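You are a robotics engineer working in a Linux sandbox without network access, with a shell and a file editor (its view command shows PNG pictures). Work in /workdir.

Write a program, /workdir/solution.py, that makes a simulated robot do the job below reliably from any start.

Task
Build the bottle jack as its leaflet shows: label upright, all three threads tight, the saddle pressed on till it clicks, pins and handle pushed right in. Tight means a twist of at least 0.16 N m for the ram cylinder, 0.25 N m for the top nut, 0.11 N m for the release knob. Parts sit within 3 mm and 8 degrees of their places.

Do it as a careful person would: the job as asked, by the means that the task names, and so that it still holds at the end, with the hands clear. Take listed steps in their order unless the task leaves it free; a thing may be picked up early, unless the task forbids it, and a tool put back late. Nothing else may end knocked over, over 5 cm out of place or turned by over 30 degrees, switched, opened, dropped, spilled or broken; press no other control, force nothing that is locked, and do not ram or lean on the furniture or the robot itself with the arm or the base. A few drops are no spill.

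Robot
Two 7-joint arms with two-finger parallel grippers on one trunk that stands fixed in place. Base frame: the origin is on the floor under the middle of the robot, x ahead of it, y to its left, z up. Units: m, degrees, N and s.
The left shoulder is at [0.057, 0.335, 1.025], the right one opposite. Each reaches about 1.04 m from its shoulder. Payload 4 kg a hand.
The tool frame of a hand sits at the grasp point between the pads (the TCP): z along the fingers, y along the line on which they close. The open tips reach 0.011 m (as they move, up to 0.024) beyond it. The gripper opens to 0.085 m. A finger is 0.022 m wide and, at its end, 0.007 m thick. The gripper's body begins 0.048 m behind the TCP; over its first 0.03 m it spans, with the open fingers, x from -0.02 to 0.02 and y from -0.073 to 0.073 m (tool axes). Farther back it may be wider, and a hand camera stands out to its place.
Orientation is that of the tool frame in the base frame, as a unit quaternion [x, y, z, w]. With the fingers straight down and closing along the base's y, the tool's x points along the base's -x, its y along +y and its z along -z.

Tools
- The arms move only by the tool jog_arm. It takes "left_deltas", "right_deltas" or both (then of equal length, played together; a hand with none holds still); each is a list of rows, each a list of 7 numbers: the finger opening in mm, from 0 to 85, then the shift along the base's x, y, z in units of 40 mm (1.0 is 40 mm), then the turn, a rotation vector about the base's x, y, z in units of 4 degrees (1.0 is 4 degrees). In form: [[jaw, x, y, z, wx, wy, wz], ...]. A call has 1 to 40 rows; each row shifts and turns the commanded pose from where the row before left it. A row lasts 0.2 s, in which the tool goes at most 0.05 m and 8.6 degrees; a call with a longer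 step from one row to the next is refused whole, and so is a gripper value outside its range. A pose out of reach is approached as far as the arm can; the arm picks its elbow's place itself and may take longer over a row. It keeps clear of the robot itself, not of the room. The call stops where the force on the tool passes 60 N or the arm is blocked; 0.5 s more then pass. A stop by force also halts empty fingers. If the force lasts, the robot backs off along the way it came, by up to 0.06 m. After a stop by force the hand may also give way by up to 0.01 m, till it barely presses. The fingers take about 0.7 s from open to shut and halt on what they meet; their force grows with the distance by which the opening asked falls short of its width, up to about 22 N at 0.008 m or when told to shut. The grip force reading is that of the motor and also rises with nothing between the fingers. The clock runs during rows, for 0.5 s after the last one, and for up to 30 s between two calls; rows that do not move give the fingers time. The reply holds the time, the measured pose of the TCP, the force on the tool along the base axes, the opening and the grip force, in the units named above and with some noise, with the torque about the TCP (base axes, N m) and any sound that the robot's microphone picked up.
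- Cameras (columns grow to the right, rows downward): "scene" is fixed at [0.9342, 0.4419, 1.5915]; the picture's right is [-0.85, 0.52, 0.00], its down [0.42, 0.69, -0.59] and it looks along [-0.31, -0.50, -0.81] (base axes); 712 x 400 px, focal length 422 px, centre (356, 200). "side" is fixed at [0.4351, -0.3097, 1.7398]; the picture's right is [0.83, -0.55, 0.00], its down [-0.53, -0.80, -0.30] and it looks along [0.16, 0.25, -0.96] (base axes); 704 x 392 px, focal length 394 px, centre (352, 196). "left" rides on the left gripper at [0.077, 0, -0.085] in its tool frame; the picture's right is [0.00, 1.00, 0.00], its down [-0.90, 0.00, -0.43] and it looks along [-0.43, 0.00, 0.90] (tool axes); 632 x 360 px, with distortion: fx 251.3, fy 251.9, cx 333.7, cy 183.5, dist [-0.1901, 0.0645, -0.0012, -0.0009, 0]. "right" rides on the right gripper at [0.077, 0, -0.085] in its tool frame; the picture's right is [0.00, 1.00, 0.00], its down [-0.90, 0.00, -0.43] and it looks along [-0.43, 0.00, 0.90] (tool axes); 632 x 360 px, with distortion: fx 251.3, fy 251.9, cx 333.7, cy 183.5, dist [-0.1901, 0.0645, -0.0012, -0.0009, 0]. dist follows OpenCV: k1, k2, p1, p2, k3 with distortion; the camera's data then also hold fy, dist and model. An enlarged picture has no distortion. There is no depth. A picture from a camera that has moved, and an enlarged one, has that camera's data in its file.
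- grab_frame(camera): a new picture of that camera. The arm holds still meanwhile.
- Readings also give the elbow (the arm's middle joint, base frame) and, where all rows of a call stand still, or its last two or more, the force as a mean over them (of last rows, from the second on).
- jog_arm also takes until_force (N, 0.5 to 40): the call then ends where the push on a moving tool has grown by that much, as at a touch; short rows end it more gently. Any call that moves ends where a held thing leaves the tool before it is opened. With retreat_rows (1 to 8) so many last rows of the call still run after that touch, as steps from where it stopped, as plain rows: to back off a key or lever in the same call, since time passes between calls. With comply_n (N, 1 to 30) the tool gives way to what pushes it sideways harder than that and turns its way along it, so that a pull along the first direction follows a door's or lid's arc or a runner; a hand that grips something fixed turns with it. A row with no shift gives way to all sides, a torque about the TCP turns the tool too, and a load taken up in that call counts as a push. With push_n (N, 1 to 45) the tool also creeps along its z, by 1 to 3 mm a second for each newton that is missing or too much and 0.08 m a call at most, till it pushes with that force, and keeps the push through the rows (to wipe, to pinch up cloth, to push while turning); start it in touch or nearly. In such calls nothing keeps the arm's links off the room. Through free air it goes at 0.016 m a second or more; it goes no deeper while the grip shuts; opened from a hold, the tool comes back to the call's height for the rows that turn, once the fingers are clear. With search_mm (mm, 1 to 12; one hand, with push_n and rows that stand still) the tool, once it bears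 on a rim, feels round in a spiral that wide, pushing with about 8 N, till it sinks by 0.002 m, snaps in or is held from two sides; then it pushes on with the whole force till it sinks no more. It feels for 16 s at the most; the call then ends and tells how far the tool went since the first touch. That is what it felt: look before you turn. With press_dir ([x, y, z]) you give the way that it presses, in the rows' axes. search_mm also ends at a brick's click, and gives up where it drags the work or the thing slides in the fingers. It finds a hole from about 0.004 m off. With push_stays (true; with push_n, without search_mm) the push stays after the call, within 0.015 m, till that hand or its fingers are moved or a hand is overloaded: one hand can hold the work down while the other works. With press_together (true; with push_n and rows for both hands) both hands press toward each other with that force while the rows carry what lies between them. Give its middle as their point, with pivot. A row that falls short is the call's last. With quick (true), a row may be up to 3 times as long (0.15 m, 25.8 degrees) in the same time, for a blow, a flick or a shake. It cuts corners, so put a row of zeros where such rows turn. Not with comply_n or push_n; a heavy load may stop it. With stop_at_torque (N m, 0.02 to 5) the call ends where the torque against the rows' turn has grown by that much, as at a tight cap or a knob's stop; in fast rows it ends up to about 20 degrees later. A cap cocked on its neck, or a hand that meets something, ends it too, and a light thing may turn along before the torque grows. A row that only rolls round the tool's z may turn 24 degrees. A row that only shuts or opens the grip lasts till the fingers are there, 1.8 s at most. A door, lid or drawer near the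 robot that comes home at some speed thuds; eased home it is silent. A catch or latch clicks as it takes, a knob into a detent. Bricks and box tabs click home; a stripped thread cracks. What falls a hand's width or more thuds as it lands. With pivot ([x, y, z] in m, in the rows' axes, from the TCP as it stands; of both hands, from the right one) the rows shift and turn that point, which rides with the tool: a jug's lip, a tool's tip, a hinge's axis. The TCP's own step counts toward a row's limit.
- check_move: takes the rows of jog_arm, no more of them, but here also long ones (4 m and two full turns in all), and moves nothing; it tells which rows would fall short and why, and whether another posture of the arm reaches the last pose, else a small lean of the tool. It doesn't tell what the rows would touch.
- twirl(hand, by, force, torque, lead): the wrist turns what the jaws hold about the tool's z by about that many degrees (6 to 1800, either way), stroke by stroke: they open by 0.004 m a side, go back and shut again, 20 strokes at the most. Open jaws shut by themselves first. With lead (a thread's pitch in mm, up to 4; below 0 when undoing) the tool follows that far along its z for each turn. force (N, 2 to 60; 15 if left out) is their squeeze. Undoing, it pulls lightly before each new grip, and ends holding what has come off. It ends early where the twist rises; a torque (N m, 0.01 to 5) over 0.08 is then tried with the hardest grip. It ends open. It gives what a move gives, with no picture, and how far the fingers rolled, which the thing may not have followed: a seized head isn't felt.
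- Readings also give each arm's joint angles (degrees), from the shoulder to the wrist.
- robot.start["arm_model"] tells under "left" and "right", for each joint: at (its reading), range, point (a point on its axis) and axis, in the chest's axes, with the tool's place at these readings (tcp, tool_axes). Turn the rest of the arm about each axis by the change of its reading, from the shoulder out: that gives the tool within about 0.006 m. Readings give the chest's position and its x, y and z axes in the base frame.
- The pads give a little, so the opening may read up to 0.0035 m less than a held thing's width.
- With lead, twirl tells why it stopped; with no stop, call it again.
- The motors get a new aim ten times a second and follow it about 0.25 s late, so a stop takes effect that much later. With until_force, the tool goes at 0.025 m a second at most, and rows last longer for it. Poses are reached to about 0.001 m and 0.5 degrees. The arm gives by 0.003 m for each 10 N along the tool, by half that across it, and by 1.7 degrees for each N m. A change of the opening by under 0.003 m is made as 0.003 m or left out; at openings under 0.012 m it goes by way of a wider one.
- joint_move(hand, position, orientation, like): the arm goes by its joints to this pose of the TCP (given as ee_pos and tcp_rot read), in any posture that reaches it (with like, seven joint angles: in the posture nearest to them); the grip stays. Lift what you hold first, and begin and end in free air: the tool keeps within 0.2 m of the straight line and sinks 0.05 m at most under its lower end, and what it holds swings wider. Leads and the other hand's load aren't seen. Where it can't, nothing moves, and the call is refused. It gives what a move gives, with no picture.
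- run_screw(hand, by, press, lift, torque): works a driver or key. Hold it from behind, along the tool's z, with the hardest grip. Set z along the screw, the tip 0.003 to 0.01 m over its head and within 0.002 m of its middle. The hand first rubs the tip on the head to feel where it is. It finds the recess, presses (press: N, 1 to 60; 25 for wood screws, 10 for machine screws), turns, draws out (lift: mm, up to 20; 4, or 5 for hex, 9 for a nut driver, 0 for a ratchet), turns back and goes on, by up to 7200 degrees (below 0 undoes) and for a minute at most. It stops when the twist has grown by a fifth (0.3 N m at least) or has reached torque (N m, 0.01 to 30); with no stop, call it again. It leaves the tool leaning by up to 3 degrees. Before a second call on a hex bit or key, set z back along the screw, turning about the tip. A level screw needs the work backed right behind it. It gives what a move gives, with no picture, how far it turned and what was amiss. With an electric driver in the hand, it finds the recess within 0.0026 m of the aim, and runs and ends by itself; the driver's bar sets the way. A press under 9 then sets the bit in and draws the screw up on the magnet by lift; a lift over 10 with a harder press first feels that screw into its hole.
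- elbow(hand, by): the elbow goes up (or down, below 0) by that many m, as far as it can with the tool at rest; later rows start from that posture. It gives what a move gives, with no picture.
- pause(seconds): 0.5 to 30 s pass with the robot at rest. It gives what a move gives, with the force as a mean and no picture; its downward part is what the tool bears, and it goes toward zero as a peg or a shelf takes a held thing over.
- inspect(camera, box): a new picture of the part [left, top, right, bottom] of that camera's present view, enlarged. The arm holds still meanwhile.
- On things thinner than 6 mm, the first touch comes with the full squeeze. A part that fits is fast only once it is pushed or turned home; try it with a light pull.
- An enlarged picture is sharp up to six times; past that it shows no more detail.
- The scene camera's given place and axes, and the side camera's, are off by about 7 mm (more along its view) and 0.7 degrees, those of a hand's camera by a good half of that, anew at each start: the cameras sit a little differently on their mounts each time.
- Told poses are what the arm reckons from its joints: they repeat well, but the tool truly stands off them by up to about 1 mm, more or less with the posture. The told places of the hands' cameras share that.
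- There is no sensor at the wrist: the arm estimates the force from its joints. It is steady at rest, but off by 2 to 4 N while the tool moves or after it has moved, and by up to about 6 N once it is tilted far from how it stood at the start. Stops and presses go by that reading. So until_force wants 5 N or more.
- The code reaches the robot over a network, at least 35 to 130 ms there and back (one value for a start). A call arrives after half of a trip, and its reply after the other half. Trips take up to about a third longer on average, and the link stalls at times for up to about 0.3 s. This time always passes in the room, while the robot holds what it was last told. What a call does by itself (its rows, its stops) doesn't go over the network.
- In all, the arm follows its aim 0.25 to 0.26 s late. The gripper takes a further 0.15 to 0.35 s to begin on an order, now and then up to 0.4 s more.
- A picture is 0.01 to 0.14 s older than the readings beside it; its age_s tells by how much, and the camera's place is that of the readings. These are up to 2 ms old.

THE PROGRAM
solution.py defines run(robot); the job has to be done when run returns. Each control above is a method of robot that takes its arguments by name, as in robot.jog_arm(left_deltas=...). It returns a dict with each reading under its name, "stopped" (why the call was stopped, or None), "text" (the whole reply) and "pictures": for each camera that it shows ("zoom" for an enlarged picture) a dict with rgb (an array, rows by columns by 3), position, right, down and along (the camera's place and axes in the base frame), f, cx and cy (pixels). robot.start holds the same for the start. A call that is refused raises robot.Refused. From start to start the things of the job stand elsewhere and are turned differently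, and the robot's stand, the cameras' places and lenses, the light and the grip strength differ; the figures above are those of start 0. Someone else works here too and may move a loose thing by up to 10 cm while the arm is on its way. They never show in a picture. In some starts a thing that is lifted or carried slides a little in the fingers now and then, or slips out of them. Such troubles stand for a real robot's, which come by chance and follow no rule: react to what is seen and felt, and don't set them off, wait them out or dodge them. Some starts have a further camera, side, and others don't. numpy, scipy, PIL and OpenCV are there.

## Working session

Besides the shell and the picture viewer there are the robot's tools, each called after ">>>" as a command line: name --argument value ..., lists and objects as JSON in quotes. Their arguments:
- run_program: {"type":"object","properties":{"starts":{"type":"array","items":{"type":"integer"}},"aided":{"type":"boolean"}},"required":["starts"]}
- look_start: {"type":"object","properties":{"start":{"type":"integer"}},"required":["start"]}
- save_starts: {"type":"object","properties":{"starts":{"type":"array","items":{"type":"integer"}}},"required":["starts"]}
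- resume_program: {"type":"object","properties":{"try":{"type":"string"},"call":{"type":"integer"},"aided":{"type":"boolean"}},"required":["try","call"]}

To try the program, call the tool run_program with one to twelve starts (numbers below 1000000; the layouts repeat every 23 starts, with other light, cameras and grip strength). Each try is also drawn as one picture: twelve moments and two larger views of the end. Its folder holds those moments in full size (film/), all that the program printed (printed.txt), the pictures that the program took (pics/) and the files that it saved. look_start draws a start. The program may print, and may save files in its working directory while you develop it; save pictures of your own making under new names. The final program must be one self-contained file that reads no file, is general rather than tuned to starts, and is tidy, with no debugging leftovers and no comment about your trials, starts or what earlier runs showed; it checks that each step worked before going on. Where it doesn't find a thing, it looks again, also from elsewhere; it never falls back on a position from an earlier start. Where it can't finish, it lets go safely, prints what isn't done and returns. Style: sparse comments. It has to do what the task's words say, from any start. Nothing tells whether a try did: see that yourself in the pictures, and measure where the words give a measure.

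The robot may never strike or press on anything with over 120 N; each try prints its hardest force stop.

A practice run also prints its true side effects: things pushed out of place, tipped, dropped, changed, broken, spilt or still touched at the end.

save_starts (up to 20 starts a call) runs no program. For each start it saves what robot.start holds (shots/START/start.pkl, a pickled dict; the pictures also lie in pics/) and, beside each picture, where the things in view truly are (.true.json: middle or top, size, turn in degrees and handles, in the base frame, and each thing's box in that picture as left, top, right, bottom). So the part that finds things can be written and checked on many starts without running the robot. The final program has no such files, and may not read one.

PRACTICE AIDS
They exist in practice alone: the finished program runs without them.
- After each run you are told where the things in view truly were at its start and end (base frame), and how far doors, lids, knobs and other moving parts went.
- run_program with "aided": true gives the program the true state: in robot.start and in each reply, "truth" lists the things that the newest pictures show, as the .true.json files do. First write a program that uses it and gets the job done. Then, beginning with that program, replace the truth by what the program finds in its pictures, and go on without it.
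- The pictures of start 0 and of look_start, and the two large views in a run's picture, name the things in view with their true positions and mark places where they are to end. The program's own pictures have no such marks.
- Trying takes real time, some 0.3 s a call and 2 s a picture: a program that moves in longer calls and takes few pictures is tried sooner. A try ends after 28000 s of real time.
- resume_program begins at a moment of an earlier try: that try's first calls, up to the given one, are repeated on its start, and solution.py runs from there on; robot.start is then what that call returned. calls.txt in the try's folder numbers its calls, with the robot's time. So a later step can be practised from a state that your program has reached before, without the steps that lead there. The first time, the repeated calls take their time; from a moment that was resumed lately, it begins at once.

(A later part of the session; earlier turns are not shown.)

View /workdir/runs/047_start4/film.png

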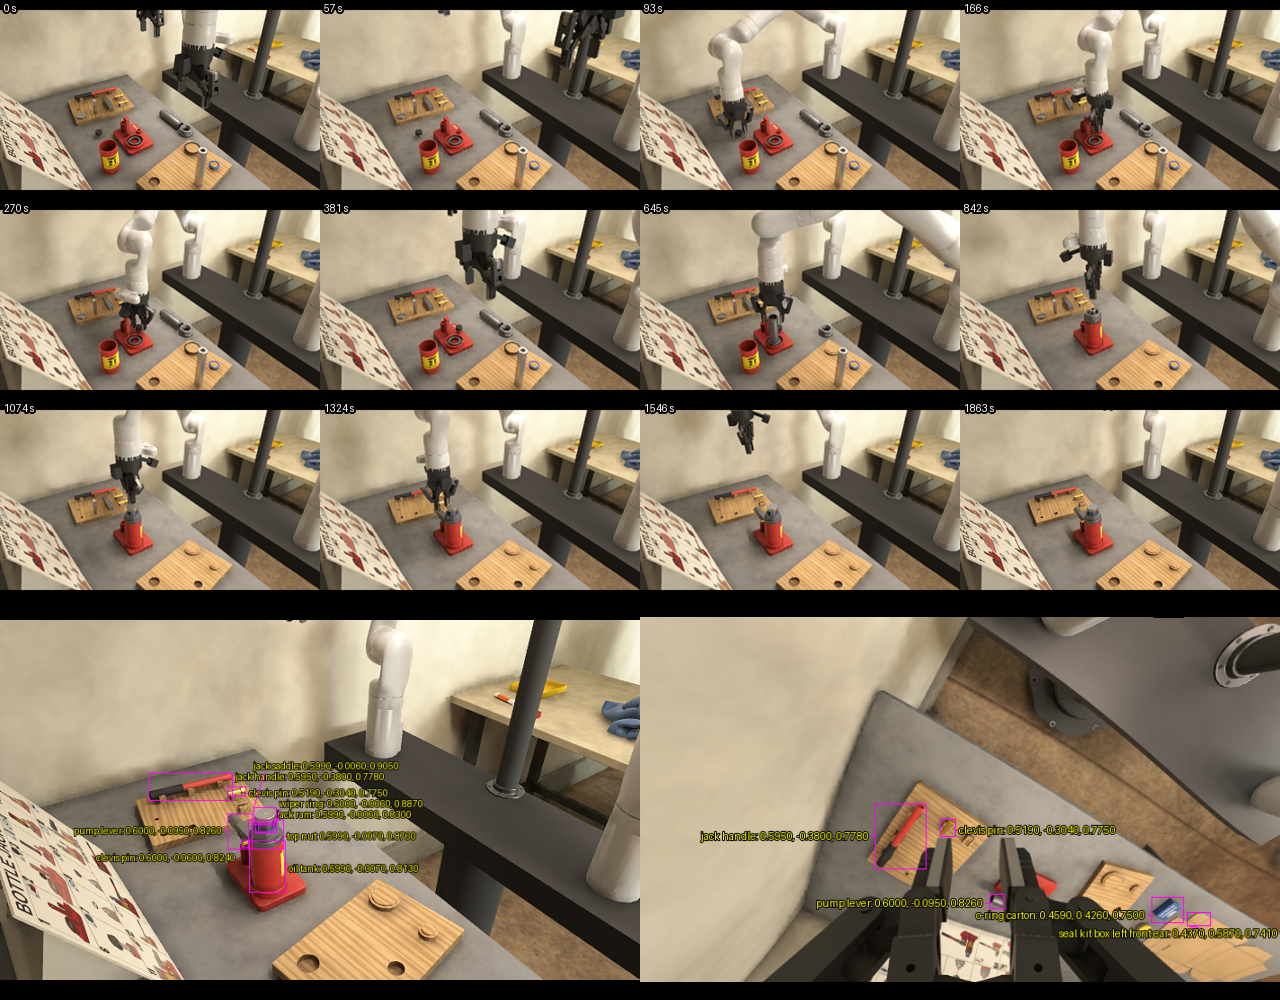

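```bash
cd /workdir && wc -l src/*.py && cat src/00_head.py src/10_hand.py src/15_shapes.py
```

```text
  327 src/00_head.py
   70 src/10_hand.py
   38 src/15_shapes.py
  207 src/20_vision.py
  228 src/30_arm.py
  159 src/40_parts.py
  219 src/45_bench.py
  176 src/50_plan.py
  385 src/60_job.py
  108 src/90_dev.py
 1917 total
"""Builds the bottle jack with two arms, finding and checking every part by fitting its edges in pictures."""
import re
from collections import namedtuple
from functools import cached_property, lru_cache
from itertools import product

import cv2
import numpy as np
from scipy.spatial.transform import Rotation

MM = 0.001
X, Y, Z = np.eye(3)


# ---------------------------------------------------------------- geometry

def unit(v):
    v = np.asarray(v, float)
    return v / np.maximum(np.linalg.norm(v, axis=-1, keepdims=True), 1e-12)


def norm(v):
    return float(np.linalg.norm(v))


def wrap(degrees, period=360):
    return (degrees + period / 2) % period - period / 2


def shift(x=0.0, y=0.0, z=0.0):
    T = np.eye(4)
    T[:3, 3] = x if np.ndim(x) else (x, y, z)
    return T


def mm(x=0.0, y=0.0, z=0.0):
    return shift(x * MM, y * MM, z * MM)


def turn(axis, degrees, about=(0, 0, 0)):
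    T = np.eye(4)
    T[:3, :3] = cv2.Rodrigues(unit(axis) * np.radians(degrees))[0]
    T[:3, 3] = about - T[:3, :3] @ about
    return T


def frame(p, y, z):
    """The pose at p with that z axis and a y axis as near to y as it can be."""
    z = unit(z)
    x = unit(np.cross(y, z))
    T = shift(p)
    T[:3, :3] = np.c_[x, np.cross(z, x), z]
    return T


def inv(T):
    out = np.eye(4)
    out[:3, :3] = T[:3, :3].T
    out[:3, 3] = -T[:3, :3].T @ T[:3, 3]
    return out


def apply(T, points):
    return np.asarray(points) @ T[:3, :3].T + T[:3, 3]


def pos(T):
    return T[:3, 3].copy()


def yaw_of(T):
    return np.degrees(np.arctan2(T[1, 0], T[0, 0]))


def angle(a, b):
    return float(np.degrees(np.arccos(np.clip(unit(a) @ unit(b), -1, 1))))


def rotvec(R):
    return Rotation.from_matrix(R[:3, :3]).as_rotvec()


def twist_of(T):
    return np.r_[T[:3, 3], rotvec(T)]


def from_twist(v):
    T = shift(v[:3])
    T[:3, :3] = cv2.Rodrigues(np.array(v[3:], float))[0]
    return T


def blend(A, B, t):
    T = from_twist(np.r_[0, 0, 0, rotvec(B[:3, :3] @ A[:3, :3].T) * t]) @ A
    T[:3, 3] = pos(A) + (pos(B) - pos(A)) * t
    return T


def apart(A, B):
    """Distance and angle in degrees between two poses."""
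    return norm(pos(A) - pos(B)), np.degrees(norm(rotvec(inv(A) @ B)))


def adjoint(T):
    R = T[:3, :3]
    return np.block([[R, np.cross(pos(T), R.T).T], [0 * R, R]])


def slack(F, along, about):
    """Weighs a small motion by how far, in mm and degrees, it may go along and about the axes of F."""
    return adjoint(inv(F)) / np.r_[np.ones(3) * along * MM, np.ones(3) * np.radians(about)][:, None]


EYE = np.eye(4)
ALONG_X = turn(Y, 90)
ALONG_Y = turn(X, -90)


class Solid:
    """A box (three half sizes) or a tube (inner radius, outer radius, half length) about the origin of T."""

    def __init__(self, T, size, tube=False):
        self.T, self.size, self.tube = T, np.asarray(size, float), tube
        self.radius = norm(self.size[1:] if tube else self.size)
        half = np.abs(T[:3, :3]) @ (self.size[[1, 1, 2]] if tube else self.size)
        self.low, self.high = T[:3, 3] - half, T[:3, 3] + half

    def moved(self, T):
        return Solid(T @ self.T, self.size, self.tube)

    def local(self, points):
        return (points - self.T[:3, 3]) @ self.T[:3, :3]

    def distance(self, points):
        p = self.local(points)
        if self.tube:
            inner, outer, half = self.size
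            r = np.hypot(p[:, 0], p[:, 1])
            d = np.c_[np.maximum(r - outer, inner - r) if inner else r - outer, np.abs(p[:, 2]) - half]
        else:
            d = np.abs(p) - self.size
        return np.linalg.norm(np.maximum(d, 0), axis=1) + np.minimum(d.max(1), 0)

    def hides(self, points, eye, skin=0.7 * MM):
        p = self.local(points)
        d = self.local(eye) - p + 1e-12
        axes = [2] if self.tube else [0, 1, 2]
        half = np.maximum(self.size[axes] - skin, 0.2 * MM)
        a, b = (-half - p[:, axes]) / d[:, axes], (half - p[:, axes]) / d[:, axes]
        near, far = np.maximum(np.minimum(a, b).max(1), 0), np.minimum(np.maximum(a, b).min(1), 1)
        if not self.tube:
            return near < far
        dd = (d[:, :2] ** 2).sum(1)
        mid = -(p[:, :2] * d[:, :2]).sum(1) / dd
        miss = (p[:, :2] ** 2).sum(1) - mid ** 2 * dd
        out = np.sqrt(np.maximum((self.size[1] - skin) ** 2 - miss, 0) / dd)
        near, far = np.maximum(near, mid - out), np.minimum(far, mid + out)
        if not self.size[0]:
            return near < far
        bore = np.sqrt(np.maximum((self.size[0] + skin) ** 2 - miss, 0) / dd)
        return (near < far) & ((near < mid - bore) | (far > mid + bore))

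    def surface(self, spacing):
        def ticks(half):
            return np.linspace(-half, half, int(np.ceil(2 * half / spacing)) + 1)
        if not self.tube:
            grid = np.stack(np.meshgrid(*map(ticks, self.size)), -1).reshape(-1, 3)
            return apply(self.T, grid[(np.abs(grid) > self.size - 1e-9).any(1)])
        inner, outer, half = self.size
        radii = (inner + outer) / 2 + ticks((outer - inner) / 2)
        circles = [(outer, z) for z in ticks(half)] + [(r, z) for r in radii[:-1] for z in (-half, half)]
        return apply(self.T, np.concatenate([circle(r, z, int(6.3 * r / spacing) + 1) for r, z in circles]))


def circle(r, z, count):
    a = np.arange(count) * 2 * np.pi / count
    return np.c_[r * np.cos(a), r * np.sin(a), np.full(count, z)]


def block(x0, x1, y0, y1, z0, z1, T=EYE):
    return Solid(T @ mm((x0 + x1) / 2, (y0 + y1) / 2, (z0 + z1) / 2), np.abs([x1 - x0, y1 - y0, z1 - z0]) * MM / 2)


def tube(inner, outer, z0, z1, T=EYE):
    return Solid(T @ mm(z=(z0 + z1) / 2), np.array([inner, outer, (z1 - z0) / 2]) * MM, True)


def hidden(points, eye, solids):
    out = np.zeros(len(points), bool)
    if not len(points):
        return out
    middle = points.mean(0)
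    reach = np.sqrt(((points - middle) ** 2).sum(1).max())
    ray = eye - middle
    for s in solids:
        c = s.T[:3, 3] - middle
        if norm(c - ray * np.clip(c @ ray / (ray @ ray), 0, 1)) < reach + s.radius:
            out |= s.hides(points, eye)
    return out


def clearance(points, solids, reach):
    """The distance of each point from the nearest solid, up to reach."""
    flat = points.reshape(-1, 3)
    order = np.argsort(flat[:, 2])
    flat = flat[order]
    x, y, z = np.ascontiguousarray(flat.T)
    low, high = flat.min(0) - reach, flat.max(0) + reach
    nearest = np.full(len(flat), reach)
    for s in solids:
        if (s.low < high).all() and (s.high > low).all():
            (x0, y0, z0), (x1, y1, z1) = s.low - reach, s.high + reach
            a, b = np.searchsorted(z, (z0, z1))
            i = a + np.flatnonzero((x[a:b] > x0) & (x[a:b] < x1) & (y[a:b] > y0) & (y[a:b] < y1))
            if len(i):
                nearest[i] = np.minimum(nearest[i], s.distance(flat[i]))
    out = np.empty(len(flat))
    out[order] = nearest
    return out.reshape(points.shape[:-1])


Edges = namedtuple("Edges", "at along weight")


class Shape:
    """Skins, for their creases and outlines, and plain solids, for what they hide or hit. Sizes are in mm."""

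    def __init__(self, *pieces):
        pieces = [p for piece in pieces for p in (piece if isinstance(piece, list) else [piece])]
        self.solids = [p for p in pieces if isinstance(p, Solid)]
        skins = [p for p in pieces if not isinstance(p, Solid)]
        self.at, self.along, self.length, self.left, self.right = map(np.concatenate, zip(*skins))
        self.levels = [(normals * self.at).sum(1) for normals in (self.left, self.right)]
        self.sharp = (self.left * self.right).sum(1) < 0.85
        self.centre = (self.at.min(0) + self.at.max(0)) / 2
        self.radius = np.linalg.norm(self.at - self.centre, axis=1).max()
        self.hull = np.concatenate([s.surface(6 * MM) for s in self.solids] or [self.at])

    def placed(self, T):
        return [s.moved(T) for s in self.solids]

    def seen(self, T, eye, others=(), count=None):
        """The edges that show from eye, in the shape's own frame; with count, about that many samples of them."""
        local = apply(inv(T), eye)
        a, b = (normals @ local > level for normals, level in zip((self.left, self.right), self.levels))
        i = np.flatnonzero((a != b) | (self.sharp & a))
        weight = self.length[i] * np.where(a[i] != b[i], 1.0, 0.5)
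        if count and count < len(i):
            i = i[np.searchsorted(np.cumsum(weight), (np.arange(count) + 0.5) / count * weight.sum())]
            weight = np.full(count, weight.sum() / count)
        shows = ~hidden(self.at[i], local, self.solids) & ~hidden(apply(T, self.at[i]), eye, others)
        return Edges(self.at[i[shows]], self.along[i[shows]], weight[shows])


def loft(rings, T=EYE, spacing=2.5 * MM):
    """Edge samples of the skin over closed rings, each with the normals of the faces on its two sides."""
    v = apply(T, np.array(rings) * MM)
    nxt = np.roll(v, -1, 1)
    face = unit(np.cross(nxt[1:] - v[:-1], v[1:] - nxt[:-1]))
    start = np.r_[v[1:-1].reshape(-1, 3), v[:-1].reshape(-1, 3)]
    end = np.r_[nxt[1:-1].reshape(-1, 3), v[1:].reshape(-1, 3)]
    left = np.r_[face[:-1].reshape(-1, 3), face.reshape(-1, 3)]
    right = np.r_[face[1:].reshape(-1, 3), np.roll(face, 1, 1).reshape(-1, 3)]
    length = np.linalg.norm(end - start, axis=1)
    count = np.where((left * right).sum(1) < 0.9999, np.ceil(length / spacing), 0).astype(int)
    i = np.repeat(np.arange(len(count)), count)
    t = (np.arange(len(i)) - (np.cumsum(count) - count)[i] + 0.5) / count[i]
    return start[i] + (end - start)[i] * t[:, None], unit(end - start)[i], length[i] / count[i], left[i], right[i]


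def lathe(profile, T=EYE, sides=48):
    """The profile (radius, height) runs outward along the bottom, up the outside and inward along the top."""
    return loft([circle(r, z, sides) for r, z in profile], T)


def prism(outline, z0, z1, bevel=0.0, T=EYE):
    outline = np.array(outline, float)
    middle = (outline.min(0) + outline.max(0)) / 2
    half = outline.max(0) - middle
    inset = middle + (outline - middle) * (1 - bevel / half)
    levels = [(outline * 0 + middle, z0), (inset, z0), (outline, z0 + bevel),
              (outline, z1 - bevel), (inset, z1), (outline * 0 + middle, z1)]
    if not bevel:
        levels = levels[:2] + levels[4:]
    return loft([np.c_[o, np.full(len(o), z)] for o, z in levels], T)


def rectangle(x0, x1, y0, y1, radius=0.0):
    corners = [(x1 - radius, y1 - radius), (x0 + radius, y1 - radius), (x0 + radius, y0 + radius), (x1 - radius, y0 + radius)]
    arc = np.radians(np.linspace(0, 90, 7) if radius else [0])
    return [(x + radius * np.cos(a + k * np.pi / 2), y + radius * np.sin(a + k * np.pi / 2))
            for k, (x, y) in enumerate(corners) for a in arc]


def barrel(inner, outer, z0, z1, bevel=0.0, mouth=0.0, T=EYE):
    middle = (inner + outer) / 2 if inner else 0
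    profile = [(middle, z0), (outer - bevel, z0), (outer, z0 + bevel), (outer, z1 - bevel), (outer - bevel, z1)]
    if inner:
        profile += [(inner + mouth, z1), (inner, z1 - mouth), (inner, z0 + mouth), (inner + mouth, z0)]
    profile.append((middle, z0 if inner else z1))
    profile = [p for p, before in zip(profile, [None] + profile) if p != before]
    return [lathe(profile, T), tube(inner, outer, z0, z1, T)]


def slab(x0, x1, y0, y1, z0, z1, bevel=0.0, radius=0.0):
    return [prism(rectangle(x0, x1, y0, y1, radius), z0, z1, bevel), block(x0, x1, y0, y1, z0, z1)]


def mouth(radius, bevel, T):
    """The rim of a hole that goes down T's z axis."""
    return lathe([(radius + 2, 0), (radius + bevel, 0), (radius, -bevel), (radius, -2)], T, 32)


def cross_hole(y, z, half):
    return [mouth(5.4, 1, mm(side * half, y, z) @ turn(Y, side * 90)) for side in (-1, 1)]


def clevis_head(y, z0, z1):
    outline = [(10, -z0), (-10, -z0), (-10, 2 - z1), (-8, -z1), (8, -z1), (10, 2 - z1)]
    return [prism(outline, -6, 6, 0.4, mm(0, y) @ turn(Z, 90) @ ALONG_Y), block(-6, 6, y - 10, y + 10, z0, z1),
            *cross_hole(y, z1 - 11, 6)]


def torus(middle, thick):
    a = np.radians(np.arange(-1, 17) * 22.5)
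    return [lathe(np.c_[middle + thick * np.cos(a), thick + thick * np.sin(a)]),
            tube(middle - thick, middle + thick, 0, 2 * thick)]

# ---------------------------------------------------------------- the gripper

MOUNT = frame([0.077, 0, -0.0845], [-0.9026, 0, -0.4305], [-0.4305, 0, 0.9026])


def tip_reach(opening):
    """How far the fingertips stand beyond the TCP at that opening, in mm."""
    return np.sqrt(57.5 ** 2 - (opening / 2 - 5.7) ** 2) - 33


def link(a, b, thick, wide):
    a, b = np.array([0, *a]), np.array([0, *b])
    return block(-thick, thick, -wide, wide, -thick / 2, norm(b - a) + thick / 2, frame(a * MM, X, b - a))


@lru_cache(None)
def gripper(opening):
    """Pads and the rest of the hand as solids in the tool frame; the opening is in whole mm."""
    y, tip = opening / 2, tip_reach(opening)
    knuckle = np.array([y + 7.5, tip - 44.5])
    swing = np.arctan2(37, 44) - np.arctan2(knuckle[0] - 13.2, knuckle[1] + 77.5)
    crank = np.array([30.6, -83.5]) + 31.8 * np.array([np.cos(swing - 0.13), np.sin(swing - 0.13)])
    pads = [block(-11, 11, y, y + 7.5, tip - 37.5, tip)]
    body = [block(-8, 8, y + 7, y + 13, tip - 40, tip - 9),
            block(-13.5, 13.5, y + 1, y + 29, tip - 56, tip - 38),
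            link((13.2, -77.5), knuckle, 6, 19.5),
            link(crank, knuckle + (18, -6.5), 6, 14),
            link((30.6, -83.5), crank, 7, 10)]
    pads, body = ([s.moved(turn(Z, a)) for s in side for a in (0, 180)] for side in (pads, body))
    body += [block(-30, 30, -38, 38, -100, -64), tube(0, 43, -220, -88),
             block(30, 100, -24, 24, -128, -72), block(0, 85, -48, 48, -205, -140)]
    return pads, body


@lru_cache(None)
def hand_points(opening, coarse):
    """Points over the hand, each with the room that it needs."""
    pads, body = gripper(opening)
    groups = [(pads + [body[0], body[5]], 4, 0.8), (body[1:5] + body[6:10], 8, 3), (body[10:], 14, 8)]
    return np.concatenate([np.c_[p, np.full(len(p), margin * MM)] for solids, spacing, margin in groups
                           for p in (s.surface(spacing * MM * (2 if coarse else 1)) for s in solids)])


@lru_cache(None)
def hand_corners(opening):
    """The corners of the pads, the knuckles and the camera, with the room that each needs over the table."""
    pads, body = gripper(opening)
    groups = [(pads, 1.7), ([body[1], body[3], body[6], body[8]], 8), (body[-2:], 15)]
    signs = np.array(list(product((-1, 1), repeat=3)))
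    return np.concatenate([np.c_[apply(s.T, signs * s.size), np.full(8, floor * MM)] for solids, floor in groups for s in solids])


def pad_faces(opening):
    """The edges of the pads' light side faces, which the hand's camera always sees."""
    y, tip = opening / 2, tip_reach(opening)
    lines = [((y + 1.5, tip - 36), (y + 1.5, tip - 4)), ((y + 6.6, tip - 36), (y + 6.6, tip - 13)),
             ((y + 2, tip - 37), (y + 6.1, tip - 37))]
    lines = np.array([[(11, side * y, z) for y, z in line] for line in lines for side in (-1, 1)]) * MM
    at = np.linspace(lines[:, 0], lines[:, 1], 12)
    span = np.broadcast_to(lines[:, 1] - lines[:, 0], at.shape).reshape(-1, 3)
    return Edges(at.reshape(-1, 3), unit(span), np.sqrt(np.linalg.norm(span, axis=1) * 0.03) / 12)


def pad_patches(opening):
    """Points on those light faces, and points on the dark fingers round them."""
    y, tip = opening / 2, tip_reach(opening)
    light = [(a, b) for a in (2.4, 5.7) for b in (16, 23, 30, 35.8)]
    dark = [(7.8, 18), (7.8, 24), (7.8, 30), (0.4, 20), (0.4, 30), (4, 38.6)]
    return [np.array([(11, side * (y + a), tip - b) for a, b in patch for side in (-1, 1)]) * MM for patch in (light, dark)]


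# ---------------------------------------------------------------- the things, each with its leading end at z = 0

BASE = Shape(slab(-60, 40, -105, 37, 0, 16, 0.6, 12), barrel(28.5, 33, 15, 31, 1.1, 1.3), barrel(16.3, 20.2, 15, 30, 0.4, 1),
             tube(20, 29, 15, 19.8), clevis_head(-54, 15, 96), barrel(7.2, 12, 15, 56, 1, 1, mm(0, -84)),
             barrel(4.1, 10, 15, 28, 0.8, 0.8, mm(-43, -44)))
KNOB = Shape(barrel(0, 4, 0, 17, 0.6), barrel(0, 12.3, 16, 27, 0.6))
O_RING = Shape(torus(26, 2))
WIPER = Shape(torus(14.6, 2.1))
CYLINDER = Shape(barrel(12.5, 16, 0, 118, 0.9, 0.3),
                 [lathe([(16, z - 2), (16, z - 0.7), (15.2, z), (16, z + 0.7), (16, z + 2)]) for z in (10.7, 107.3)])
TANK = Shape(barrel(25, 28, 0, 100, 0.6, 0.6))
RAM = Shape(barrel(0, 12, 0, 149, 1), mouth(6, 1, mm(z=149)))
NUT = Shape(barrel(12.3, 28.3, 0, 12, 1), prism(circle(25.3, 0, 6)[:, :2], 11, 26, 0.6), tube(17.1, 22.5, 12, 26),
            mouth(17.1, 1, mm(z=26)), mouth(12.3, 0.5, mm(z=21.3)), tube(12.3, 18, 12, 21.3),
            [block(-12.6, 12.6, 18, 21.9, 12, 26, turn(Z, a)) for a in range(0, 360, 60)])
SADDLE = Shape(barrel(0, 5.8, 0, 11, 0.8), barrel(0, 18, 10, 20, 0.8))
PLUNGER = Shape(barrel(0, 7, 0, 58, 0.8), clevis_head(0, 57, 80))
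LEVER = Shape(slab(-9.5, 9.5, -43.5, 14, 0, 25, 0.4), cross_hole(0, 11, 9.5), cross_hole(-30, 11, 9.5),
              barrel(8, 10.5, -81.5, -43, 0.8, 0.8, mm(z=14) @ ALONG_Y))
PIN = Shape(barrel(0, 5, 0, 31, 1), barrel(0, 8, 30, 40, 0.8))
HANDLE = Shape(barrel(5.5, 7.5, 0, 121, 0.8), barrel(0, 10, 120, 190, 1.5))


def pedestal(x, y, outer, spigot):
    return [*barrel(0, outer, 17, 27, 0.3, T=mm(x, y)), tube(0, spigot, 27, 30, mm(x, y))]


def cradle(x0, x1, y, half, top):
    return [p for side in (-1, 1) for p in slab(x0, x1, *sorted((y + side * half, y + side * (half - 3.5))), 17, top)]


SEAL_BOARD = Shape(slab(-130, 130, -88, 88, 0, 18, 0.6, 4), pedestal(-91, -45, 27, 22.5), pedestal(-79, 52, 15.7, 11.5),
                   mouth(16.5, 0.5, mm(91, -46, 18)), mouth(12.5, 0.5, mm(8, 52, 18)))
PUMP_BOARD = Shape(slab(-125, 125, -95, 95, 0, 18, 0.6, 4), [p for y in (62, 4) for p in cradle(-92, -68, y, 9, 35)],
                   [p for x in (-65, 0, 60) for p in cradle(x - 8, x + 8, -65, 12.5, 38)],
                   mouth(7.5, 0.5, mm(39, 65, 18)), mouth(6.5, 0.5, mm(99, 66, 18)), mouth(4.5, 0.5, mm(98, 4, 18)))
```

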